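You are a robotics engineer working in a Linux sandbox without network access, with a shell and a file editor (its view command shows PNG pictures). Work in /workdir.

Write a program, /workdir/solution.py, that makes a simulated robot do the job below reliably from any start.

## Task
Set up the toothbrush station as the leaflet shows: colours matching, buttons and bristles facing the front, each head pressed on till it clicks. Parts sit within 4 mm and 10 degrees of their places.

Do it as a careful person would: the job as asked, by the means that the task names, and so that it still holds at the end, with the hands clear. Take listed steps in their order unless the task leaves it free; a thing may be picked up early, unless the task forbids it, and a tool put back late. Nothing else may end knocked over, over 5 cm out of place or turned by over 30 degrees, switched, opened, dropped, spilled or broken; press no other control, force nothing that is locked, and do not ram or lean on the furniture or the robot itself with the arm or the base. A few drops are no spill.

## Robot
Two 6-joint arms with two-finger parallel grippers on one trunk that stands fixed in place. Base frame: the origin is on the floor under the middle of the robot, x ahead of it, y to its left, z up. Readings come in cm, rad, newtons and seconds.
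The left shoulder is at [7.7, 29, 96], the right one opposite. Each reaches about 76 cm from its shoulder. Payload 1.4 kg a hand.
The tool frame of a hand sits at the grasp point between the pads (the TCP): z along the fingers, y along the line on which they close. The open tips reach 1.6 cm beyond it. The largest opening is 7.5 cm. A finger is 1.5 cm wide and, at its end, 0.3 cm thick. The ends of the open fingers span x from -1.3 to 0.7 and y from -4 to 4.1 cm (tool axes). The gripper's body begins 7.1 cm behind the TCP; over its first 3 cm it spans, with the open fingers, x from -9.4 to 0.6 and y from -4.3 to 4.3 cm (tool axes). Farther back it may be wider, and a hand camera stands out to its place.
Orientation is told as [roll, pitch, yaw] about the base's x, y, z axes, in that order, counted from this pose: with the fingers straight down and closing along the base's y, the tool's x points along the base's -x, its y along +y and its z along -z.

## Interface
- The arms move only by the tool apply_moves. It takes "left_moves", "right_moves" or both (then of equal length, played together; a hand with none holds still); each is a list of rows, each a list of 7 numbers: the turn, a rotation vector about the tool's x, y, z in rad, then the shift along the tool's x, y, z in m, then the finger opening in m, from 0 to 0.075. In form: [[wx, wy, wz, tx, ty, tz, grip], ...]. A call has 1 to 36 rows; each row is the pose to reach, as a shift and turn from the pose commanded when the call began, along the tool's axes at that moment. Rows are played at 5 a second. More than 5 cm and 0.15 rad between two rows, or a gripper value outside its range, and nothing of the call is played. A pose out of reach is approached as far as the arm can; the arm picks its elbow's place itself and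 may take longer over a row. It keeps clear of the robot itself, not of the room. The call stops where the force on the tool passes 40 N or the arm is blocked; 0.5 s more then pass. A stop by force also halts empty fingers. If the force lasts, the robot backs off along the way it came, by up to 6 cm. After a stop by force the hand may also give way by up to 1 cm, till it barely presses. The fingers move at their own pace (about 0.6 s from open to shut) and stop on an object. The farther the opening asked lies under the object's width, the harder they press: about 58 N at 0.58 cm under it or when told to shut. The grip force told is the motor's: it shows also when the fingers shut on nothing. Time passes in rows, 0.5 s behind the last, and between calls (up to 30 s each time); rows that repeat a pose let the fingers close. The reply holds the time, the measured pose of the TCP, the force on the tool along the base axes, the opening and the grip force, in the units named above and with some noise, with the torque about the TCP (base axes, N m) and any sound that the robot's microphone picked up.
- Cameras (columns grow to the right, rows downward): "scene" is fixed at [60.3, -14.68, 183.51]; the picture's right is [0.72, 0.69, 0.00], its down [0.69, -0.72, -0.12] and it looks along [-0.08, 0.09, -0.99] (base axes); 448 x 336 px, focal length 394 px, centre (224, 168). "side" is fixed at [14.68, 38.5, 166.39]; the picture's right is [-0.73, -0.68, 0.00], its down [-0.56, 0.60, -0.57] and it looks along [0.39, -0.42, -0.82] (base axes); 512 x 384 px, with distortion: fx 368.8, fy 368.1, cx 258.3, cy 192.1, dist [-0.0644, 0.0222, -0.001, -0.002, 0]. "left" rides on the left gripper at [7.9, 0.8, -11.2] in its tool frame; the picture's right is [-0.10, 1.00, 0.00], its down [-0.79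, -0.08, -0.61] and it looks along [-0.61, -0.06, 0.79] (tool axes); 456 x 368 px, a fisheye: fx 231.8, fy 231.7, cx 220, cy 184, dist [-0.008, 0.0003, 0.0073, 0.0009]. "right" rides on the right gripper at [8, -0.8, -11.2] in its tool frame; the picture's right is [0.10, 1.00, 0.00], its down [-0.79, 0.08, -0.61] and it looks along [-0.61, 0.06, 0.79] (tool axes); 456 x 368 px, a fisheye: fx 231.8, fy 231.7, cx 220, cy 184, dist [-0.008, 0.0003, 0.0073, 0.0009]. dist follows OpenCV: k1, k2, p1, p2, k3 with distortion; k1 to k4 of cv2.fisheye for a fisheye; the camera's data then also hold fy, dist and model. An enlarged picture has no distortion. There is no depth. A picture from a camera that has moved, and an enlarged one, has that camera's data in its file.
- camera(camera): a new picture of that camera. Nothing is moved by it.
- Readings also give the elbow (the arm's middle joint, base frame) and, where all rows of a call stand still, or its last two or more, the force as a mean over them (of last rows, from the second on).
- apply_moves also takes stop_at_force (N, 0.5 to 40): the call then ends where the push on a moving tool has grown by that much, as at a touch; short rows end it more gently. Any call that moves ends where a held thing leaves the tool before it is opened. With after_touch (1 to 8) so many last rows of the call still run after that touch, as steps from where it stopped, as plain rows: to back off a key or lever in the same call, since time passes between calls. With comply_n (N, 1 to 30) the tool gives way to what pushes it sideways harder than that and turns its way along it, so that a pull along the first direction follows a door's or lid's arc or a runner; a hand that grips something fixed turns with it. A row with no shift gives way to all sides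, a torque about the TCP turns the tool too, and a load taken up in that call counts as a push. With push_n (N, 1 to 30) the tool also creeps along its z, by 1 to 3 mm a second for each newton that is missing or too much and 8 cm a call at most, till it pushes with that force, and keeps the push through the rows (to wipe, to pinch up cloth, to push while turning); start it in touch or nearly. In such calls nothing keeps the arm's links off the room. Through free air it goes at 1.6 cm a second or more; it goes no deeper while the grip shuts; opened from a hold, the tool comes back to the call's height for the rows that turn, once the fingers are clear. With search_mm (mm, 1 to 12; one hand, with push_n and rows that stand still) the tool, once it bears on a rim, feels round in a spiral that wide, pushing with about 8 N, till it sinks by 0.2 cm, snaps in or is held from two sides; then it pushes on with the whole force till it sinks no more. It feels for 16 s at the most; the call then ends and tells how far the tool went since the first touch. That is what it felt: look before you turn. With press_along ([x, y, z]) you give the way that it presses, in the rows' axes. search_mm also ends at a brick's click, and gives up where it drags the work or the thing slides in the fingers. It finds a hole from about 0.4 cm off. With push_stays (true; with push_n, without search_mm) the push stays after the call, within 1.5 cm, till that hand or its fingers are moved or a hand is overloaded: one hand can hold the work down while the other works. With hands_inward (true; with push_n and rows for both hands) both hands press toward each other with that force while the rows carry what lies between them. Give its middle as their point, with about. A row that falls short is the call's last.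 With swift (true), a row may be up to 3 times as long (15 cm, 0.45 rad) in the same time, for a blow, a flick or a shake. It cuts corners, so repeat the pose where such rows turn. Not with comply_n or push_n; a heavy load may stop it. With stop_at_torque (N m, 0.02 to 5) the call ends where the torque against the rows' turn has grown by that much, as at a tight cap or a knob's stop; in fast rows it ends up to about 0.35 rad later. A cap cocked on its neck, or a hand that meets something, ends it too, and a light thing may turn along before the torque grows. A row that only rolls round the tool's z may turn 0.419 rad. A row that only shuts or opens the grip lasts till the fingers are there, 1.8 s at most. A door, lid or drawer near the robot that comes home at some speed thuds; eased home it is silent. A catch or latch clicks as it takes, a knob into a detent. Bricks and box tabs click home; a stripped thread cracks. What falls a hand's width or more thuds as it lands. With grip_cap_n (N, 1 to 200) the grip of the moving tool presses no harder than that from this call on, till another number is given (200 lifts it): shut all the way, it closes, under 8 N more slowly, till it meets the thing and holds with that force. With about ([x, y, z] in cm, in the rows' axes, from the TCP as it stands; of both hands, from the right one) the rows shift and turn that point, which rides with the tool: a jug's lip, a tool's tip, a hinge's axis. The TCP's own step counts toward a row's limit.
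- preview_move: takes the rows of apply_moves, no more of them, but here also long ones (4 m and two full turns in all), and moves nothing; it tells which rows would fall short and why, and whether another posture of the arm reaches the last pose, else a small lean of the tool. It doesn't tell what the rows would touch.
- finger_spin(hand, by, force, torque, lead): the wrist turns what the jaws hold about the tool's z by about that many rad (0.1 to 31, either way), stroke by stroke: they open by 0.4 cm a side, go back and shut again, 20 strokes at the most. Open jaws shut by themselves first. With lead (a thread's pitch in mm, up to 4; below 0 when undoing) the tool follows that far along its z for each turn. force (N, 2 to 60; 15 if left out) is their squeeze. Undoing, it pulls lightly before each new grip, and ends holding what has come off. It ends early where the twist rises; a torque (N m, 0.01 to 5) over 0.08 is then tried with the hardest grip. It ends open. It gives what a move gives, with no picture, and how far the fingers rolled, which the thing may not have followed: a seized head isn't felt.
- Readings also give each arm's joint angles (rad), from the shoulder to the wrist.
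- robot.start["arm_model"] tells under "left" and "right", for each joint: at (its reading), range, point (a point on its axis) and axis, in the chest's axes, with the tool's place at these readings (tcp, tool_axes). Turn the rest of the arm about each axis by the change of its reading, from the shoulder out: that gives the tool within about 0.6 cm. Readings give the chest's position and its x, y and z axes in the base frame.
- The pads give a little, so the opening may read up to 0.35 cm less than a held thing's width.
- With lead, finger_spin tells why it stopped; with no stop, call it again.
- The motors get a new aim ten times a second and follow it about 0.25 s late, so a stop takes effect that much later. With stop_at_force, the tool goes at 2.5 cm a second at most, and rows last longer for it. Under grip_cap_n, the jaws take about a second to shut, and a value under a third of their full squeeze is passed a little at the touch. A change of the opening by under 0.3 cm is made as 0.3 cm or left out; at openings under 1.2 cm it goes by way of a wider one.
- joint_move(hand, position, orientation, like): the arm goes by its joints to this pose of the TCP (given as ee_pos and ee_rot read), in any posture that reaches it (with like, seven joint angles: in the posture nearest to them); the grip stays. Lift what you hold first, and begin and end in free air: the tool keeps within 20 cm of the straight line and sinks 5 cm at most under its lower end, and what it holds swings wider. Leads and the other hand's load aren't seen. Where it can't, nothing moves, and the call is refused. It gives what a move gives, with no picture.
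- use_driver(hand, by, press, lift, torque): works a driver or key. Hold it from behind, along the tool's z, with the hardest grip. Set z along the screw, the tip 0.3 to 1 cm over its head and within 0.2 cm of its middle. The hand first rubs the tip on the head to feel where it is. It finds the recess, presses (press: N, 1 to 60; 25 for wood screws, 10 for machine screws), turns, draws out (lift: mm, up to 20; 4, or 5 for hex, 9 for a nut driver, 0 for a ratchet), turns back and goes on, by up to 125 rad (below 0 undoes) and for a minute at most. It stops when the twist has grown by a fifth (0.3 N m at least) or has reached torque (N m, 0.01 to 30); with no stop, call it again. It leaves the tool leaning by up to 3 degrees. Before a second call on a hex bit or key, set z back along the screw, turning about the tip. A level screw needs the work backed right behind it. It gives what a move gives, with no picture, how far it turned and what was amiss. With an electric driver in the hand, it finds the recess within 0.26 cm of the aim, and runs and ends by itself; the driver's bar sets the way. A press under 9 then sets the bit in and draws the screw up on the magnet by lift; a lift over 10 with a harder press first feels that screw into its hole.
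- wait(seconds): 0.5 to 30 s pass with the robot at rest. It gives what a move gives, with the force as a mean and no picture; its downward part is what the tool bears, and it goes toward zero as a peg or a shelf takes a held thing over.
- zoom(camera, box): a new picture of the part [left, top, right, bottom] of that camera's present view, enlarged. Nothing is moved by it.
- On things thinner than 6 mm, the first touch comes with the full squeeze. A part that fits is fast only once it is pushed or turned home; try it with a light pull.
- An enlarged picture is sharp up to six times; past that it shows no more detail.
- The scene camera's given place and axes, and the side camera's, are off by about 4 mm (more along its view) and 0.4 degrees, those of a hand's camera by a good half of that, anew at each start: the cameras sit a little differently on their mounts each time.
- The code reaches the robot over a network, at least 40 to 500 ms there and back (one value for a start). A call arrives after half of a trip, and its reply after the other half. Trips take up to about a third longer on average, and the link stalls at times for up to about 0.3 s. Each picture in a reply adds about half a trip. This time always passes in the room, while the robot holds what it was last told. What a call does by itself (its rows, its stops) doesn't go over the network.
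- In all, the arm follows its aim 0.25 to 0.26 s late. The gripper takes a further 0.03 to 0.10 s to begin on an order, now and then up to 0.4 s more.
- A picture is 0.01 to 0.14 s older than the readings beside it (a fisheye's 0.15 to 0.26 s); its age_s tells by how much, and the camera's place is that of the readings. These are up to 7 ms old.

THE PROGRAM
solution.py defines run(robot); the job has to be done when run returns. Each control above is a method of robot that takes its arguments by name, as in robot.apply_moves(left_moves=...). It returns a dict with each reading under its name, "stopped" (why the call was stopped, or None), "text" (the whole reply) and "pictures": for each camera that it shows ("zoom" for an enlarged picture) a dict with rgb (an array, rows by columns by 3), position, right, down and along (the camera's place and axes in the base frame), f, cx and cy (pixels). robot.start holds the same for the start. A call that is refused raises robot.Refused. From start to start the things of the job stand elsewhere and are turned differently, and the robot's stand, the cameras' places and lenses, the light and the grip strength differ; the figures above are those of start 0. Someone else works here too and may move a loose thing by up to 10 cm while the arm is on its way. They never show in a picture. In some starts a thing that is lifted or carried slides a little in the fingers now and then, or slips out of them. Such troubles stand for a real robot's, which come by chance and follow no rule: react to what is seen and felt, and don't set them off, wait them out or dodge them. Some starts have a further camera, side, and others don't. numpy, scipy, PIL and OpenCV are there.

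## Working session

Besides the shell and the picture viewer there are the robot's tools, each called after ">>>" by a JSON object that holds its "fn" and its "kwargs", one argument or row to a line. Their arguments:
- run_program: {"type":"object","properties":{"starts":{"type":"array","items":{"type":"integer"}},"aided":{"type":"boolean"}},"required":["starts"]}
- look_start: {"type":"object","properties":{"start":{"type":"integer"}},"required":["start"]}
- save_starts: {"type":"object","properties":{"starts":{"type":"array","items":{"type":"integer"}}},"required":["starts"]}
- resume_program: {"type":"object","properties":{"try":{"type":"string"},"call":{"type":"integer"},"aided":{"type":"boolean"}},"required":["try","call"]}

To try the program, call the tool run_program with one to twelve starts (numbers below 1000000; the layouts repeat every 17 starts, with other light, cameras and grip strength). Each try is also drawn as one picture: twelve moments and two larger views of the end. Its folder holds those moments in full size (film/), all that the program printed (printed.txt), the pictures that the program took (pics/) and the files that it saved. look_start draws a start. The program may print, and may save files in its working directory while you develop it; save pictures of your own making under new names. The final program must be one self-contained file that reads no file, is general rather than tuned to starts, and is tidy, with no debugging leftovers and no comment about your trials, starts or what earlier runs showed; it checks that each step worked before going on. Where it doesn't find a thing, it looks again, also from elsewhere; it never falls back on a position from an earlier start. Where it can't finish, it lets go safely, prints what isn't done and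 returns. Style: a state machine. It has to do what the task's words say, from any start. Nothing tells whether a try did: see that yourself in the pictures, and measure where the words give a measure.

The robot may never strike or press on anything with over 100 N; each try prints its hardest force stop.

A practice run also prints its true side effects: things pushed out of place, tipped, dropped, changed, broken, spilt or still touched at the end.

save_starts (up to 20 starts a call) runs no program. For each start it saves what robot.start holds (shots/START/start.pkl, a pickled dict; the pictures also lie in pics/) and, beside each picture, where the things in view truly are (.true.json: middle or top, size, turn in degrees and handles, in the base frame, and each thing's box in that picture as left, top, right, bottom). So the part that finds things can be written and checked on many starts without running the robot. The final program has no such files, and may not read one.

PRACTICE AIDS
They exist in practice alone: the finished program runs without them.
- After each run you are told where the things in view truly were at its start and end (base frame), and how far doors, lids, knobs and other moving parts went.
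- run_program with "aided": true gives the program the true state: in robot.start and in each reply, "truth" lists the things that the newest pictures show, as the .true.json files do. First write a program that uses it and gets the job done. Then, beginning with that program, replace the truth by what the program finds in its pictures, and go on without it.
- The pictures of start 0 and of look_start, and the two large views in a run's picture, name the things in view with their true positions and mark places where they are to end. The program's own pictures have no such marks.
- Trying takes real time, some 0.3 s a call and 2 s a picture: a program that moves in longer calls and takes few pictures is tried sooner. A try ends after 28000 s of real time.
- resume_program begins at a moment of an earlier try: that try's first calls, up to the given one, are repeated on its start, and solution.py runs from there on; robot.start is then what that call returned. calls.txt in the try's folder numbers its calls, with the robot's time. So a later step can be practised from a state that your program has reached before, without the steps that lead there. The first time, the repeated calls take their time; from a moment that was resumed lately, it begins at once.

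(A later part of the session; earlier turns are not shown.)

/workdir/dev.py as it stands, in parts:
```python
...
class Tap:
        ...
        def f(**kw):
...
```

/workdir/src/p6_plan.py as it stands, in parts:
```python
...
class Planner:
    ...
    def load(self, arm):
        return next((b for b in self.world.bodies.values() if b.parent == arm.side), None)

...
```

```bash
cd /workdir && cat src/pa_task.py
```

```text
# ---------------------------------------------------------------------- task

HOVER = 1.3
RETRY_OFFSETS = [(0, 0, 0), (0, 0, 0), (0.15, 0, 0), (-0.15, 0, 0), (0, 0.15, 0), (0, -0.15, 0)]
MOST_TRIES, MOST_PRESSES, MOST_SEARCHES, MOST_SETBACKS = 10, 3, 14, 40


class State(enum.Enum):
    SURVEY = enum.auto()
    CHOOSE = enum.auto()
    SEARCH = enum.auto()
    PLAN = enum.auto()
    FETCH = enum.auto()
    TWIST = enum.auto()
    STAGE = enum.auto()
    CARRY = enum.auto()
    ALIGN = enum.auto()
    INSERT = enum.auto()
    PRESS = enum.auto()
    RELEASE = enum.auto()
    REVIEW = enum.auto()
    RECOVER = enum.auto()
    FINISH = enum.auto()
    END = enum.auto()


class Job:
    """A part and its seat, a point in the axes of its base. The part is free of the base from the
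    height clear above the seat, and is guided by it below the height mouth."""

    def __init__(self, name, kind, colour, base, seat, clear, mouth):
        self.part = Body(name, kind, PART_SHAPES[kind](colour), colour)
        self.name, self.kind, self.base, self.seat = name, kind, base, seat
        self.clear, self.mouth = clear, mouth
        self.turn_cost = np.where((YAWS == 0) | (kind not in FACED), 0,
                                  6 + 0.05 * abs(YAWS) if kind == "handle" else np.inf)
        self.tries = self.presses = self.searches = self.snags = 0
        self.checked, self.last_seen, self.click_due = True, None, kind == "head"


def leaflet_steps(socket_colours):
    """The jobs in the leaflet's order: handles, rings, heads, timer, beaker."""
    def in_station(name, kind, colour, hole):
        return Job(name, kind, colour, "station", hole - WELL_DEPTH * EZ, WELL_DEPTH + 0.1, WELL_DEPTH + 0.1)

    def on_handle(kind, own_colour, colour, seat, mouth):
        return Job("%s for the %s handle" % (kind, colour), kind, own_colour, colour + " handle", seat * EZ,
                   SHAFT_TIP - seat, mouth - seat)
    return [[in_station(c + " handle", "handle", c, hole) for c, hole in zip(socket_colours, SOCKETS)],
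            [on_handle("ring", c, c, SHOULDER, COLLAR_TOP) for c in socket_colours],
            [on_handle("head", "pale", c, COLLAR_TOP, SHAFT_TIP) for c in socket_colours],
            [in_station("timer", "timer", "purple", WELLS["timer"])],
            [in_station("beaker", "beaker", "blue", WELLS["beaker"])]]


class Task(Worker):
    """The state machine. Each state is a method that returns the next state; a setback in any
    of them leads to RECOVER."""

    def __init__(self, robot):
        super().__init__(robot)
        self.steps, self.jobs, self.reviewed = [], [], False
        self.job = self.arm = self.grasp = self.stopover = None
        self.yaw, self.cameras, self.misses, self.setbacks = 0, [], 0, 0

    def run(self):
        state = State.SURVEY
        while state is not State.END:
            try:
                state = getattr(self, state.name.lower())()
            except Setback as setback:
                print("Setback:", setback)
                self.setbacks += 1
                state = State.RECOVER if self.setbacks < MOST_SETBACKS + 3 else State.END
        left = [job.name for job in self.jobs if not self.done(job) or job.click_due
                or (job.kind in FACED and abs(self.present_yaw(job)) > 10)] if self.jobs else ["everything"]
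        print("Not done: " + ", ".join(left) if left else "The station is set up.")

    # ---- how things stand

    def goal(self, job, yaw=0.0):
        return Pose(self.world.pose(job.base).out(job.seat), self.world.pose("station").R @ yawed(yaw))

    def goal_costs(self, job):
        if job.base not in self.world.bodies:
            return []
        return self.planner.goal_costs(job.part, self.goal(job), job.turn_cost, job.clear + HOVER)

    def found(self, job):
        return job.name in self.world.bodies and job.part.sure

    def present_yaw(self, job):
        return heading(self.goal(job).R.T @ self.world.pose(job.name).R[:, 0])

    def misfit(self, job):
        """How far (cm) a part's foot is beside and above its seat, and its tilt (degrees)."""
        miss = self.goal(job).inverse() @ self.world.pose(job.name)
        return norm(miss.p[:2]), miss.p[2], angle_between(miss.axis, EZ)

    def seated(self, job):
        if not self.found(job) or job.part.parent != job.base:
            return False
        beside, above, tilt = self.misfit(job)
        return beside < 0.45 and abs(above) < 0.28 and tilt < 7

    def yaws(self, job):
        """The turns from the front of a handle and of the head that is clicked on it and turns with it."""
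        heads = [other for other in self.jobs if other.kind == "head" and other.base == job.name]
        yaws = np.array([self.present_yaw(each) for each in [job] + list(filter(self.seated, heads))])
        return yaws[abs(yaws - yaws[0]) < 20]

    def done(self, job):
        if job.kind != "handle" or not self.seated(job):
            return self.seated(job) and (not job.click_due or job.presses >= MOST_PRESSES)
        return abs(self.yaws(job)).max() < 6 or abs(self.yaws(job).mean()) < 2.5

    def engaged(self, job):
        """Whether a part is in its socket or on its shaft."""
        beside, above, tilt = self.misfit(job)
        return beside < 0.35 and above < job.mouth - 0.4 and tilt < 12

    def caught(self, job):
        """Whether a held head is so far on its shaft that it would lift the handle."""
        if job.kind != "head" or not self.found(job) or not self.world.carried(job.name):
            return False
        beside, above, _ = self.misfit(job)
        return self.clicked() or (beside < 1.0 and above < job.mouth - 0.8)

    def lose(self, job):
        job.last_seen = self.world.middle(job.name)
        self.world.forget(job.name)

    # ---- finding

    def survey(self):
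        if not self.find_station():
            return State.FINISH
        self.go_round(ROUND)
        self.map_table()
        self.steps = leaflet_steps(self.world.bodies["station"].colour)
        self.jobs = sum(self.steps, [])
        for job in sorted(self.jobs, key=lambda job: -WIDTH[job.kind]):
            self.spot(job.part)
        return State.CHOOSE

    def choose(self):
        """What is in a hand comes first, then what is not found, then a look at earlier steps."""
        due = self.due()
        for self.arm in self.arms.values():
            load = self.planner.load(self.arm)
            if load:
                self.job = next(job for job in self.jobs if job.part is load)
                return State.CARRY if self.job in due and self.grips(self.arm, load) else State.STAGE
        lacking = [job for job in self.jobs if not (self.found(job) and self.plausible(job.part))]
        if lacking:
            self.job = min(lacking, key=lambda job: job.name not in self.world.bodies)
            return State.SEARCH
        for job in self.jobs:
            job.last_seen = self.world.middle(job.name)
            job.checked &= bool(due) or self.reviewed
        self.reviewed = not due
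        self.job = next((job for job in self.jobs if not job.checked), None)
        return State.REVIEW if self.job else State.PLAN if due else State.FINISH

    def due(self):
        """The open jobs of the first step that is not done."""
        for step in self.steps:
            if not all(self.done(job) for job in step):
                return [job for job in step if not self.done(job) and job.base in self.world.bodies]
        return []

    def search(self):
        """Makes sure of a part. If it is not where it seemed, looks at its seat and round about."""
        job, world = self.job, self.world
        if job.name in world.bodies:
            if self.examine(job.name):
                job.searches, job.checked = 0, True
                return State.CHOOSE
            self.dismiss(job)
        job.searches += 1
        if job.searches > MOST_SEARCHES:
            return State.FINISH
        phase, was_seen = job.searches % 4, job.last_seen is not None
        if phase == 1 and was_seen and job.base in world.bodies and norm(job.last_seen - self.goal(job).p) < 14:
            job.part.sure = False
            world.put(job.part, job.base, world.pose(job.base).inverse() @ self.goal(job), RATTLE)
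            return State.SEARCH
        if phase % 2 == 0 or not self.album:
            if was_seen and phase:
                self.go_about(job.last_seen, 0.03 * job.searches)
            else:
                self.go_round(ROUND + OUTSKIRTS, 0.01 * job.searches)
        self.spot(job.part, on_fixtures=job.searches > 4 and phase > 1)
        return State.CHOOSE

    def dismiss(self, job):
        """Gives up the place where a part seemed to be."""
        self.mirages.setdefault(job.name, []).append(self.world.pose(job.name) @ Pose(job.part.middle))
        self.world.forget(job.name)

    def review(self):
        """Looks once more at a part that is in place."""
        self.examine(self.job.name)
        self.job.checked = True
        return State.CHOOSE

    # ---- moving a part

    def plan(self):
        """Chooses the next move: straight to a seat, by way of the table, or of a part in the way."""
        due = sorted(self.due(), key=self.rank)
        moves = ((job, self.planner.transfer(job.part, self.goal_costs(job), self.free_spots())) for job in due)
        chosen = next(((job, move) for job, move in moves if move), None) or self.way_out(due[0])
        if chosen:
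            self.job, (self.arm, self.grasp, self.stopover) = chosen
            self.job.tries += 1
        if any(job.tries > MOST_TRIES or job.snags > MOST_TRIES for job in self.jobs):
            return State.FINISH
        return State.FETCH if chosen else State.CHOOSE

    def rank(self, job):
        """What was begun comes first, then what is nearest, so that no part passes over its like."""
        x, y, _ = self.world.pose("board").into(self.world.middle(job.name))
        return job.tries == 0, abs(y) if job.kind == "handle" else x

    def way_out(self, job):
        """For a job with no move: by turns looks at its part again, clears the way, and seeks it elsewhere."""
        job.snags += 1
        if job.snags % 4 == 0:
            self.dismiss(job)
        job.part.sure = job.snags % 4 > 1
        return self.clearing_move(job) if job.snags % 4 == 3 else None

    def clearing_move(self, job):
        """The nearest loose part's job, and a move that takes that part out of the way."""
        place, spots = self.world.middle(job.name), self.free_spots()
        loose = [other for other in self.jobs if other is not job and other.base == "station" and not self.done(other)]
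        for other in sorted(loose, key=lambda other: norm(self.world.middle(other.name) - place)):
            if norm(self.world.middle(other.name) - place) < 20:
                move = self.planner.transfer(other.part, self.goal_costs(other), spots[norm(spots - place) > 22], True)
                if move:
                    return other, move
        return None

    def fetch(self):
        """Takes a part. One that is in place already and needs only a push or a small turn stays there."""
        job, arm = self.job, self.arm
        self.album, self.mirages, self.misses, self.sounds = [], {}, 0, ""
        in_place = (self.stopover is None and job.part.parent == job.base and self.engaged(job)
                    and abs(self.present_yaw(job)) < 20)
        self.take(arm, job.part, self.grasp)
        if in_place or self.caught(job):
            return State.TWIST
        self.glide(arm, arm.hand().shifted(LIFT * EZ), 0.7)
        self.see(arm, [job.name], 2.0)
        if not self.grips(arm, job.part):
            raise Setback("the %s has slipped" % job.name)
        return State.CARRY if self.stopover is None else State.STAGE

    def twist(self):
        """Turns a part where it is. A head is borne down on meanwhile, so that its handle stays put."""
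        job, arm, is_head = self.job, self.arm, self.job.kind == "head"
        self.yaw, self.cameras = self.wanted_yaw(job), [arm]
        if is_head:
            self.push(arm, job.part, self.goal(job, self.present_yaw(job)), 5)
        there = self.holding(job.part, self.goal(job, self.yaw), self.misfit(job)[1] + 0.1)
        self.glide(arm, there, 0.4, free=not is_head)
        return State.PRESS if is_head else State.INSERT

    def wanted_yaw(self, job):
        """The turn at which to leave a part: if a head is askew on its handle, they share the error."""
        yaws = self.yaws(job)
        return yaws[0] - yaws.mean() if job.kind in FACED else yaws[0]

    def stage(self):
        job, stopover, self.stopover = self.job, self.stopover, None
        if stopover is None:
            self.grasp = job.part.local.inverse()
            stopover = self.planner.resting_place(self.arm, job.part, self.goal_costs(job), self.free_spots())
        if stopover is None:
            raise Setback("there is no place for the %s" % job.name)
        self.put_down(self.arm, job.part, stopover, self.grasp)
        return State.CHOOSE

    def carry(self):
        """Brings the part above its seat, and the other hand's camera to watch."""
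        job, arm = self.job, self.arm
        costs = job.turn_cost + self.planner.stance_cost(
            arm, job.part, self.holding(job.part, self.goal(job, YAWS)), job.clear + HOVER)
        if self.misses >= len(RETRY_OFFSETS) or not np.isfinite(costs).any():
            return State.STAGE
        self.yaw = YAWS[costs.argmin()] + self.wanted_yaw(job) * (job.kind in FACED)
        self.travel(arm, arm.joints_for(self.holding(job.part, self.goal(job, self.yaw), job.clear + HOVER)))
        watched = self.watch(arm, self.goal(job).p + (job.clear + 0.5) * EZ, [job.name, job.base])
        self.cameras = [arm] + [self.planner.other(arm)] * watched
        return State.ALIGN

    def sight(self):
        """Measures the part and its base with the cameras at hand. Returns the part's matches."""
        job, world = self.job, self.world
        points = np.vstack([star(self.goal(job).p + job.mouth * EZ, 3), world.pose(job.name).out(job.part.skin)])
        return [self.see(arm, [job.name, job.base], 0.5, points)[0] for arm in self.cameras]

    def align(self):
        """Brings the part over its seat as the cameras see it. A handle whose button does not show
        goes in as it is held, and is turned later."""
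        job, arm = self.job, self.arm
        for _ in range(4):
            before = self.holding(job.part, self.goal(job, self.yaw), job.clear + HOVER - 0.3)
            facing, matches = self.present_yaw(job), self.sight()
            spun = wrapped(self.present_yaw(job) - facing)
            if job.kind == "handle" and abs(spun) > 10 and (self.misses > 1 or self.world.vague(job.part)):
                self.yaw += spun
            after = self.holding(job.part, self.goal(job, self.yaw), job.clear + HOVER - 0.3)
            if not self.grips(arm, job.part) or job.base not in self.world.bodies:
                raise Setback("the %s has slipped" % job.name)
            change = before.to(after)
            if norm(change[3:]) > 0.25 or norm(change[:3]) > 2.5 or arm.leeway(arm.joints_for(after)) < -0.02:
                self.misses += 1
                return State.CARRY
            steady = norm(change[:3]) < 0.15 and norm(arm.hand().to(after)[:3]) < 0.4
            if steady and any(match.ok for match in matches):
                return State.INSERT
            self.glide(arm, after, 0.5)
        self.misses += 1
        return State.INSERT if any(match.ok for match in matches) else State.CARRY

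    def insert(self):
        job, arm = self.job, self.arm
        seat = self.goal(job, self.yaw).shifted(RETRY_OFFSETS[self.misses % len(RETRY_OFFSETS)])
        if not self.engaged(job):
            if job.clear > job.mouth:
                self.glide(arm, self.holding(job.part, seat, job.mouth + 1.0), 0.4)
            self.aim_down(arm, job.part, seat, job.mouth)
        height = self.lower(arm, job.part, seat, job.mouth, -0.1)
        if job.kind == "head" and height < job.mouth - 0.4:
            return State.PRESS
        if height < 0.5:
            return State.RELEASE
        self.misses += 1
        self.glide(arm, self.holding(job.part, seat, job.clear + HOVER), 0.4)
        self.unsettle(job.base)
        return State.ALIGN if self.misses < len(RETRY_OFFSETS) else State.STAGE

    def unsettle(self, base):
        """A handle that was touched may have moved in its socket."""
        for job in self.jobs:
            if job.name == base:
                job.checked = False
                self.world.loosen(base, spread([0.06, 0.06, 0], [0.2, 0.2, 1.5]))

    def press(self):
        self.job.presses += 1
        self.push_home(self.arm, self.job.part, self.goal(self.job))
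        return State.RELEASE

    def release(self):
        """Lets the part go on its seat, and looks how it sits. A head that has not clicked sits higher."""
        job, part = self.job, self.job.part
        proud = job.click_due = job.click_due and not self.clicked()
        rest = self.goal(job, self.present_yaw(job)).shifted(0.5 * proud * EZ)
        play = 0.08 if job.base == "station" else 0.03
        self.let_go(self.arm, part, job.base, rest, spread([play, play, 0.06 + 0.3 * proud], [0.5, 0.5, 2.5]))
        self.unsettle(job.base)
        part.sure = any(match.ok for match in self.sight()) and part.sure
        return State.CHOOSE

    # ---- ending

    def recover(self):
        """Sees what the hands still hold, and takes them clear."""
        self.stopover = None
        if self.job and self.caught(self.job) and self.grips(self.arm, self.job.part):
            return State.RELEASE
        for arm in self.arms.values():
            self.stay(arm, 4)
            load = self.planner.load(arm)
            if load and arm.opening < 0.3:
                self.lose(next(job for job in self.jobs if job.part is load))
            if "station" in self.world.bodies:
                self.withdraw(arm)
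            if arm.opening < 0.3:
                self.set_grip(arm, 2.0)
        return State.FINISH if self.setbacks >= MOST_SETBACKS else State.CHOOSE if self.jobs else State.SURVEY

    def finish(self):
        """Puts down what is still held, and takes the hands away."""
        for arm in self.arms.values():
            load = self.planner.load(arm)
            place = load and self.planner.resting_place(arm, load, [], self.free_spots())
            if place:
                self.put_down(arm, load, place, load.local.inverse())
            self.park(arm)
        return State.END


def run(robot):
    Task(robot).run()
```

```bash
cd /workdir && ls runs/029_start68 | grep -v '^[sv][0-9]' ; grep -n -E '#(76[0-9]|77[0-9]) ' runs/029_start68/log.txt | cut -c1-300; sed -n '760,775p' runs/029_start68/calls.txt | cut -c1-400
```

```text
calls.txt
film
film.png
forces.pkl
log.txt
pics
printed.txt
solution.py
start.pkl
1180:  #760 t1434 r n2 d1.44 g0.00  [51.62  4.38 92.96] F [-0.3  0.6 19.2] op 1.3 58.1  {'stops so far': '1, the hardest at 48 N'} 
1182:  #761 t1435 r n2 d1.38 g0.00  [51.47  4.43 92.87] F [ 0.9  0.8 20.9] op 1.28 58.1  {'stops so far': '1, the hardest at 48 N'} 
1184:  #762 t1436 r n2 d1.38 g0.00  [51.3   4.44 92.26] F [ 0.2 -0.6 21.6] op 1.28 57.8  {'stops so far': '1, the hardest at 48 N'} 
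1186:  #763 t1438 r n2 d0.87 g0.00  [51.29  4.39 92.11] F [ 1.3 -0.8 28.5] op 1.28 58.7  {'stops so far': '1, the hardest at 48 N'} 
1188:  #764 t1439 r n2 d1.66 g0.00  [51.31  4.31 91.97] F [-1.2  0.  31.3] op 1.28 58.6  {'stops so far': '1, the hardest at 48 N'} 
1190:  #765 t1440 r n2 d1.02 g0.00  [51.32  4.39 91.86] F [-1.9 -1.9 32. ] op 1.28 57.8  {'stops so far': '1, the hardest at 48 N'} 
1192:  #766 t1442 r n2 d0.86 g0.00  [52.17  4.92 93.72] F [-1.2 -1.   9.8] op 1.28 58.2  {'stops so far': '1, the hardest at 48 N'} 
1194:  #767 t1443 r n4 d7.48 g0.00  [51.63  4.52 97.71] F [ 3.3  1.6 -0.4] op 1.28 57.4  {'stops so far': '1, the hardest at 48 N'} 
1196:  #768 t1445 r n4 d6.58 g0.00  [ 51.72   4.49 104.47] F [ 0.9 -0.5 -2.7] op 1.28 58.2  {'stops so far': '1, the hardest at 48 N'} 
1198:  #769 t1446 r n4 d7.29 g0.00  [ 48.23   1.66 110.55] F [-1.8 -1.3 -2.3] op 1.28 57.6  {'stops so far': '1, the hardest at 48 N'} 
1200:  #770 t1449 r n6 d12.14 g0.00  [46.3  -1.34 99.35] F [-2.9 -1.9 -2.7] op 1.28 57.4  {'stops so far': '1, the hardest at 48 N'} 
1202:  #771 t1451 r n8 d18.06 g0.00  [ 55.28   7.43 111.2 ] F [1.3 1.4 0.2] op 1.28 58.1  {'stops so far': '1, the hardest at 48 N'} 
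1204:  #772 t1454 r n11 d26.55 g0.00  [45.57 -1.42 94.69] F [-1.2 -1.4 -1.6] op 1.28 58.0  {'right hand out of reach, approached as far as the arm can': 'row 9 (row 9: joint 4 at its end (1 is at the shoulder); short by 1.5 cm and 0.087 rad)', 'stops so far': '1, the hardest at 48 N'} 
1206:== RECOVER #772 head-p cpu219 real1188
1207:  #773 t1455 l n4 d0.00 g3.29  [ 48.11  17.77 103.11] F [-0.6  0.   0.6] op 3.26 0.1  {'stops so far': '1, the hardest at 48 N'} 
1208:  #774 t1457 r n4 d0.00 g0.00  [45.46 -1.53 94.76] F [-2.  -2.  -1.5] op 1.28 58.3  {'stops so far': '1, the hardest at 48 N'} 
1209:== CARRY #774 head-p cpu219 real1191
1210:  #775 t1460 r n11 d9.37 g0.00  [51.55  4.14 96.71] F [ 0.6 -0.1  0. ] op 1.28 57.7  {'stops so far': '1, the hardest at 48 N'} 
1211:  #776 t1461 l n3 d1.35 g3.29  [ 47.44  16.96 103.28] F [2.6 0.9 0.5] op 3.26 0.0  {'stops so far': '1, the hardest at 48 N'} 
1212:== ALIGN #776 head-p cpu220 real1196
1213:  #777 t1463 r n1 d0.00 g0.00 {'seconds': 0.7} [51.57  4.16 96.71] F [ 0.3  0.2 -0.5] op 1.28 58.2  {'stops so far': '1, the hardest at 48 N'} 
1215:v171 #778 r f544 hand 0.11 0.12 *pH:0.23/2/30 *head-p:0.88/1/57 tH:1.00/1/13 ring-t:1.00/0/15 ring-p:0.00/0/11 ring-y:1.00/1/18 yH:1.00/1/29 head-t:0.90/1/120 head-p d[ 0.6 -0.6 -0.2] T[1 0 0] yaw -1/24 tilt 2/3 pH d[-0. -0. -0.] T[  8   7 -26] yaw 1/1 tilt 0/3
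1216:v172 #779 l f975 hand 0.08 0.12 *pH:0.44/2/32 *head-p:0.97/2/31 beaker:0.91/1/35 ring-p:0.17/0/6 ring-y:0.33/1/30 yH:0.65/1/34 head-t:0.95/1/101 head-p d[ 0.1 -0.   0.2] T[1 0 1] yaw -0/24 tilt 2/3 pH d[0. 0. 0.] T[  8   7 -26] yaw 1/1 tilt 0/3
760 1433.9 s apply_moves
761 1435.1 s apply_moves
762 1436.3 s apply_moves
763 1437.5 s apply_moves
764 1438.7 s apply_moves
765 1440.0 s apply_moves
766 1441.7 s apply_moves
767 1443.3 s apply_moves
768 1444.9 s apply_moves
769 1446.5 s apply_moves
770 1448.6 s apply_moves
771 1451.0 s apply_moves
772 1453.6 s apply_moves
773 1455.2 s apply_moves
774 1456.8 s apply_moves
775 1459.9 s apply_moves
```

```bash
cd /workdir && cat fq.py; python3 fq.py runs/029_start68 750 776; sed -n '1165,1200p' runs/029_start68/log.txt | cut -c1-200
```

```text
import pickle,sys,numpy as np
np.set_printoptions(precision=3,suppress=True,linewidth=200)
d=sys.argv[1]; F=pickle.load(open(d+'/forces.pkl','rb')); S=pickle.load(open(d+'/start.pkl','rb'))
print(np.array(S['arm_model']['left']['range'])[[0,1,3,4,5,6]].T)
for f in F:
    if int(sys.argv[2])<=f[0]<=int(sys.argv[3]): print(f[0],f[1][0],'cmd',f[2],'q',f[3],'diff',f[2]-f[3],f[4],f[6])
[[-2.583 -1.536  0.035 -1.536  0.035 -2.059]
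 [ 3.019  2.059  3.054  1.536  3.107  2.059]]
750 r cmd [0.741 0.603 1.373 0.255 2.01  0.373] q [0.741 0.596 1.381 0.268 2.01  0.372] diff [-0.     0.007 -0.008 -0.014 -0.     0.001] [0.4, 0.7, 0.7] [-0.04, -0.03, -0.02]
751 r cmd [0.743 0.606 1.379 0.247 2.024 0.381] q [0.743 0.597 1.386 0.261 2.014 0.375] diff [ 0.     0.009 -0.007 -0.014  0.01   0.006] [-0.1, -0.3, -0.2] [-0.04, 0.03, 0.03]
752 r cmd [0.743 0.609 1.381 0.243 2.01  0.379] q [0.744 0.603 1.385 0.26  2.013 0.375] diff [-0.001  0.006 -0.004 -0.018 -0.003  0.005] [-1.5, -2.1, -0.3] [-0.05, -0.01, 0.0]
753 r cmd [0.742 0.611 1.391 0.232 2.01  0.378] q [0.744 0.605 1.388 0.255 2.013 0.376] diff [-0.003  0.006  0.003 -0.024 -0.004  0.002] [0.0, -0.3, 0.8] [-0.06, -0.03, 0.04]
754 r cmd [0.742 0.613 1.399 0.221 2.01  0.371] q [0.743 0.608 1.394 0.235 2.011 0.374] diff [-0.002  0.006  0.005 -0.014 -0.001 -0.003] [-1.5, -1.2, 1.4] [-0.04, 0.05, -0.01]
755 r cmd [0.742 0.616 1.407 0.21  2.019 0.375] q [0.745 0.611 1.4   0.213 2.02  0.376] diff [-0.003  0.004  0.008 -0.003 -0.001 -0.001] [-0.3, 0.2, 3.4] [-0.03, 0.06, 0.02]
756 r cmd [0.741 0.607 1.395 0.319 1.993 0.368] q [0.745 0.602 1.396 0.263 2.015 0.374] diff [-0.004  0.005 -0.001  0.056 -0.022 -0.006] [1.1, 0.3, 3.0] [0.02, -0.07, -0.02]
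757 r cmd [0.74  0.622 1.397 0.338 1.976 0.372] q [0.746 0.609 1.398 0.277 2.002 0.373] diff [-0.005  0.014 -0.001  0.061 -0.026 -0.001] [0.9, 1.3, 5.1] [0.01, -0.14, -0.01]
758 r cmd [0.739 0.634 1.425 0.342 1.979 0.382] q [0.744 0.613 1.426 0.221 2.007 0.377] diff [-0.005  0.021 -0.001  0.121 -0.028  0.005] [0.9, -0.2, 10.5] [0.0, -0.06, 0.0]
759 r cmd [0.739 0.644 1.436 0.411 1.952 0.37 ] q [0.741 0.618 1.432 0.228 2.001 0.375] diff [-0.002  0.026  0.004  0.183 -0.049 -0.004] [0.4, 0.4, 12.6] [0.05, -0.19, -0.05]
760 r cmd [0.742 0.655 1.455 0.411 1.94  0.372] q [0.742 0.624 1.439 0.214 2.    0.374] diff [ 0.001  0.031  0.016  0.198 -0.061 -0.003] [-0.3, 0.6, 19.2] [-0.03, -0.12, 0.01]
761 r cmd [0.743 0.654 1.466 0.451 1.932 0.375] q [0.743 0.622 1.445 0.211 1.998 0.375] diff [-0.     0.031  0.022  0.24  -0.067 -0.   ] [0.9, 0.8, 20.9] [0.03, -0.19, 0.02]
762 r cmd [0.744 0.665 1.468 0.489 1.924 0.372] q [0.745 0.629 1.452 0.207 1.997 0.374] diff [-0.002  0.036  0.015  0.281 -0.073 -0.002] [0.2, -0.6, 21.6] [0.04, -0.23, -0.01]
763 r cmd [0.742 0.673 1.486 0.471 1.916 0.378] q [0.745 0.626 1.468 0.189 1.999 0.376] diff [-0.003  0.047  0.018  0.283 -0.083  0.002] [1.3, -0.8, 28.5] [-0.13, -0.01, -0.03]
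764 r cmd [0.741 0.681 1.485 0.532 1.906 0.37 ] q [0.743 0.628 1.468 0.19  1.994 0.372] diff [-0.002  0.053  0.017  0.343 -0.089 -0.002] [-1.2, 0.0, 31.3] [-0.06, -0.06, 0.01]
765 r cmd [0.743 0.686 1.485 0.567 1.898 0.382] q [0.744 0.634 1.461 0.196 1.996 0.374] diff [-0.001  0.053  0.024  0.372 -0.098  0.009] [-1.9, -1.9, 32.0] [-0.03, -0.1, -0.02]
766 r cmd [0.742 0.682 1.489 0.601 1.887 0.383] q [0.745 0.618 1.454 0.149 2.01  0.372] diff [-0.002  0.064  0.035  0.452 -0.123  0.011] [-1.2, -1.0, 9.8] [-0.07, 0.07, -0.01]
767 r cmd [0.74  0.632 1.389 0.555 1.937 0.381] q [0.751 0.525 1.487 0.143 2.027 0.367] diff [-0.011  0.107 -0.098  0.411 -0.091  0.014] [3.3, 1.6, -0.4] [0.0, 0.08, 0.02]
768 r cmd [0.735 0.637 1.179 0.67  1.956 0.384] q [0.757 0.44  1.425 0.18  2.053 0.368] diff [-0.022  0.198 -0.246  0.49  -0.096  0.017] [0.9, -0.5, -2.7] [0.03, 0.03, 0.01]
769 r cmd [0.725 0.736 0.69  1.137 1.94  0.385] q [0.762 0.317 1.3   0.501 2.05  0.372] diff [-0.037  0.419 -0.611  0.636 -0.11   0.013] [-1.8, -1.3, -2.3] [0.03, -0.03, 0.03]
770 r cmd [0.713 1.124 0.27  1.756 1.915 0.38 ] q [0.727 0.671 0.921 1.117 2.005 0.423] diff [-0.014  0.452 -0.651  0.639 -0.09  -0.043] [-2.9, -1.9, -2.7] [0.05, -0.08, 0.01]
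771 r cmd [0.725 0.899 0.652 0.762 1.927 0.355] q [0.746 0.566 1.082 0.242 2.019 0.327] diff [-0.021  0.333 -0.43   0.519 -0.092  0.028] [1.3, 1.4, 0.2] [0.01, 0.04, 0.01]
773 l cmd [ 0.052  0.256  1.532  0.818  0.665 -0.949] q [ 0.04   0.275  1.499  0.842  0.692 -0.947] diff [ 0.011 -0.018  0.032 -0.024 -0.027 -0.002] [-0.6, 0.0, 0.6] [0.02, 0.0, -0.03]
774 r cmd [0.73  1.022 0.442 1.497 1.992 0.436] q [0.73  1.02  0.442 1.503 1.991 0.436] diff [ 0.001  0.002  0.    -0.007  0.001  0.   ] [-2.0, -2.0, -1.5] [0.05, -0.09, 0.02]
775 r cmd [0.744 0.597 1.332 0.311 2.019 0.369] q [0.74  0.595 1.33  0.363 2.006 0.382] diff [ 0.004  0.002  0.002 -0.053  0.013 -0.013] [0.6, -0.1, 0.0] [-0.04, 0.02, 0.01]
776 l cmd [ 0.074  0.248  1.527  0.846  0.663 -0.92 ] q [ 0.06   0.265  1.503  0.852  0.693 -0.922] diff [ 0.014 -0.017  0.024 -0.007 -0.03   0.001] [2.6, 0.9, 0.5] [0.03, -0.03, 0.0]
      off [-0.07  0.6   1.09] rot [ 0.01  0.01 -0.05]
  #754 t1426 r n2 d0.30 g0.00  [52.16  4.77 95.39] F [-1.5 -1.2  1.4] op 1.3 58.0  {'stops so far': '1, the hardest at 48 N'} 
      off [2.09 2.14 3.36] rot [ 0.43 -0.45  0.08]
  #755 t1428 r n2 d0.29 g0.00  [52.36  4.89 95.32] F [-0.3  0.2  3.4] op 1.3 58.0  {'stops so far': '1, the hardest at 48 N'} 
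      off [4.52 3.52 5.65] rot [ 0.78 -1.17 -0.28]
   misfit [0.57 1.31 1.41] [ 4.52  3.52 13.09] doubt 0.63  True
== PRESS #755 head-p cpu219 real1152
  #756 t1429 r n2 d1.76 g0.00  [51.75  4.41 95.22] F [1.1 0.3 3. ] op 1.3 58.4  {'stops so far': '1, the hardest at 48 N'} 
      off [-1.43 -1.65  0.91] rot [-0.43  0.13 -0.15]
  #757 t1430 r n2 d1.33 g0.00  [51.38  4.44 94.5 ] F [0.9 1.3 5.1] op 1.3 58.1  {'stops so far': '1, the hardest at 48 N'} 
      off [-4.75 -1.38 -5.45] rot [-0.88  1.13  0.43]
  #758 t1432 r n2 d1.91 g0.00  [51.71  4.56 94.01] F [ 0.9 -0.2 10.5] op 1.3 57.6  {'stops so far': '1, the hardest at 48 N'} 
      off [ 0.2   0.66 -3.15] rot [ 0.24 -0.24 -0.09]
  #759 t1433 r n2 d2.54 g0.00  [51.6   4.29 93.39] F [ 0.4  0.4 12.6] op 1.3 57.9  {'stops so far': '1, the hardest at 48 N'} 
      off [-0.09 -1.92 -4.29] rot [-0.19  0.27 -0.1 ]
  #760 t1434 r n2 d1.44 g0.00  [51.62  4.38 92.96] F [-0.3  0.6 19.2] op 1.3 58.1  {'stops so far': '1, the hardest at 48 N'} 
      off [ 1.2  -0.64 -2.55] rot [-0.01 -0.02 -0.1 ]
  #761 t1435 r n2 d1.38 g0.00  [51.47  4.43 92.87] F [ 0.9  0.8 20.9] op 1.28 58.1  {'stops so far': '1, the hardest at 48 N'} 
      off [0.34 0.16 0.25] rot [ 0.14 -0.09 -0.02]
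  #762 t1436 r n2 d1.38 g0.00  [51.3   4.44 92.26] F [ 0.2 -0.6 21.6] op 1.28 57.8  {'stops so far': '1, the hardest at 48 N'} 
      off [-0.8   0.36 -5.  ] rot [-0.17  0.17  0.14]
  #763 t1438 r n2 d0.87 g0.00  [51.29  4.39 92.11] F [ 1.3 -0.8 28.5] op 1.28 58.7  {'stops so far': '1, the hardest at 48 N'} 
      off [-0.07  0.2  -0.4 ] rot [ 0.21 -0.32 -0.12]
  #764 t1439 r n2 d1.66 g0.00  [51.31  4.31 91.97] F [-1.2  0.  31.3] op 1.28 58.6  {'stops so far': '1, the hardest at 48 N'} 
      off [ 0.79 -0.37 -0.21] rot [ 0.12 -0.33  0.04]
  #765 t1440 r n2 d1.02 g0.00  [51.32  4.39 91.86] F [-1.9 -1.9 32. ] op 1.28 57.8  {'stops so far': '1, the hardest at 48 N'} 
      off [1.5  0.65 0.02] rot [ 0.1  -0.37 -0.1 ]
  #766 t1442 r n2 d0.86 g0.00  [52.17  4.92 93.72] F [-1.2 -1.   9.8] op 1.28 58.2  {'stops so far': '1, the hardest at 48 N'} 
      off [11.73  7.1  20.27] rot [ 2.45 -3.76 -0.66]
  #767 t1443 r n4 d7.48 g0.00  [51.63  4.52 97.71] F [ 3.3  1.6 -0.4] op 1.28 57.4  {'stops so far': '1, the hardest at 48 N'} 
      off [ 3.26  2.82 32.49] rot [ 3.73 -5.74 -0.42]
  #768 t1445 r n4 d6.58 g0.00  [ 51.72   4.49 104.47] F [ 0.9 -0.5 -2.7] op 1.28 58.2  {'stops so far': '1, the hardest at 48 N'} 
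      off [ 3.78  3.99 63.13] rot [  7.03 -10.08  -1.03]
  #769 t1446 r n4 d7.29 g0.00  [ 48.23   1.66 110.55] F [-1.8 -1.3 -2.3] op 1.28 57.6  {'stops so far': '1, the hardest at 48 N'} 
      off [-33.91 -25.49  59.42] rot [ 4.35 -6.8  -0.67]
  #770 t1449 r n6 d12.14 g0.00  [46.3  -1.34 99.35] F [-2.9 -1.9 -2.7] op 1.28 57.4  {'stops so far': '1, the hardest at 48 N'} 
```

```bash
cd /workdir; cat > ds.py <<'E'
import pickle,sys,numpy as np
np.set_printoptions(precision=3,suppress=True,linewidth=200)
d=sys.argv[1]; F=pickle.load(open(d+'/forces.pkl','rb'))
for h in('left','right'):
    G=[f for f in F if f[1]==h and abs(f[4][2])<3]
    for k in range(0,len(G),20):
        g=G[k:k+20]; print(h[0],g[0][0],g[-1][0],np.median([f[2]-f[3] for f in g],0))
E
python3 ds.py runs/029_start68; grep -n -E 'STOP|SETBACK|out of reach' runs/029_start68/log.txt | cut -c1-260
```

```text
l 2 108 [ 0.001 -0.001  0.002 -0.001 -0.005  0.006]
l 111 146 [ 0.001  0.003  0.001 -0.006 -0.005 -0.005]
l 147 170 [ 0.001  0.005  0.001 -0.033  0.004  0.005]
l 173 209 [ 0.001  0.002  0.002 -0.006 -0.004  0.006]
l 210 235 [ 0.     0.005 -0.    -0.029 -0.004  0.008]
l 236 286 [ 0.001 -0.001  0.001 -0.004  0.     0.002]
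l 289 359 [ 0.001  0.001  0.001 -0.006  0.001 -0.   ]
l 362 392 [ 0.     0.     0.002 -0.008  0.005  0.001]
l 393 641 [ 0.001 -0.005  0.009 -0.004 -0.01  -0.006]
l 676 840 [ 0.022 -0.026  0.029 -0.021 -0.023  0.001]
l 842 881 [ 0.03  -0.021  0.01   0.002 -0.004  0.019]
l 885 1186 [ 0.017 -0.02   0.019 -0.017 -0.024  0.006]
l 1189 1243 [ 0.028 -0.019  0.019 -0.004 -0.014  0.016]
l 1248 1254 [ 0.01  -0.027  0.026 -0.005 -0.024  0.008]
r 1 93 [ 0.     0.004 -0.002 -0.003  0.004  0.008]
r 140 335 [-0.007  0.005 -0.005  0.002  0.003  0.007]
r 336 358 [-0.008  0.001 -0.003  0.007 -0.002  0.014]
r 374 430 [-0.009  0.002 -0.002 -0.    -0.007 -0.004]
r 431 466 [-0.008  0.001  0.001 -0.003 -0.004  0.007]
r 467 490 [-0.01   0.004 -0.002 -0.002 -0.005  0.006]
r 491 525 [-0.008  0.002  0.001 -0.001  0.     0.   ]
r 526 592 [-0.001  0.001  0.002 -0.007 -0.002  0.008]
r 593 632 [ 0.001 -0.001 -0.001 -0.006  0.002 -0.006]
r 642 684 [-0.002  0.01  -0.012 -0.007 -0.005  0.006]
r 685 712 [-0.002  0.009 -0.007 -0.015  0.004  0.002]
r 713 752 [-0.     0.006 -0.008 -0.005 -0.001  0.005]
r 753 793 [ 0.004  0.01  -0.011 -0.042  0.013 -0.003]
r 794 883 [ 0.    -0.009 -0.005 -0.052  0.001 -0.006]
r 884 923 [ 0.003 -0.023  0.008 -0.043  0.     0.027]
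r 924 959 [ 0.001 -0.043  0.03  -0.055  0.018  0.019]
r 960 999 [ 0.001 -0.027  0.009 -0.058  0.006  0.019]
r 1000 1028 [ 0.003 -0.009 -0.002 -0.076 -0.002  0.033]
r 1029 1080 [ 0.003 -0.022  0.009 -0.053 -0.025  0.028]
r 1083 1110 [ 0.008 -0.006  0.004 -0.056 -0.034  0.03 ]
r 1113 1139 [ 0.007  0.008 -0.011 -0.091  0.005  0.032]
r 1140 1193 [-0.002 -0.039  0.037 -0.073 -0.002  0.017]
r 1196 1264 [-0.002 -0.03   0.026 -0.068  0.002  0.008]
387:  #256 t488 l n23 d35.82 g0.00  [54.49 24.52 88.39] F [ 2.6  0.4 -1.1] op 0.0 44.9 STOP stopped in row 6 (left hand): the held thing left the tool; the commanded p  
388:!!!! SETBACK stopped in row 6 (left hand): the held thing left the tool; the commanded pose is now the measured one
807:  #522 t978 r n22 d39.94 g0.00  [ 50.66 -21.53  86.57] F [-2.9 -0.5 -0.2] op 0.0 41.3 STOP stopped in row 5 (right hand): the held thing left the tool; the commanded   
808:!!!! SETBACK stopped in row 5 (right hand): the held thing left the tool; the commanded pose is now the measured one
848:!!!! SETBACK the head for the teal handle is not where it was
970:  #640 t1238 r n7 d2.41 g0.00  [ 36.79 -16.5   75.83] F [0.3 0.2 6.2] op 1.26 57.6 STOP stopped in row 7 (right hand): the force on the tool passed its limit at 48 {'stops so far': '1, the hardest at 48 N'} 
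971:!!!! SETBACK stopped in row 7 (right hand): the force on the tool passed its limit at 48 N (the readings are from after the stop); the commanded pose is now the measured one
1204:  #772 t1454 r n11 d26.55 g0.00  [45.57 -1.42 94.69] F [-1.2 -1.4 -1.6] op 1.28 58.0  {'right hand out of reach, approached as far as the arm can': 'row 9 (row 9: joint 4 at its end (1 is at the shoulder); short by 1.5 cm and 0.087 rad)', 'stops so far': 
1205:!!!! SETBACK a move was out of the right arm's reach
1274:  #808 t1501 r n2 d1.05 g0.00  [51.97  4.84 93.65] F [-1.8 -0.4  9.4] op 1.28 57.8 STOP stopped in row 2 (right hand): the arm was blocked; the commanded pose is n {'stops so far': '2, the hardest at 48 N'} 
1275:!!!! SETBACK stopped in row 2 (right hand): the arm was blocked; the commanded pose is now the measured one
1350:!!!! SETBACK the right arm did not get where it was sent
1361:!!!! SETBACK the right arm did not get where it was sent
1402:!!!! SETBACK the right arm did not get where it was sent
1669:!!!! SETBACK the beaker is not where it was
1846:!!!! SETBACK the right arm did not get where it was sent
1960:!!!! SETBACK the right arm did not get where it was sent
```

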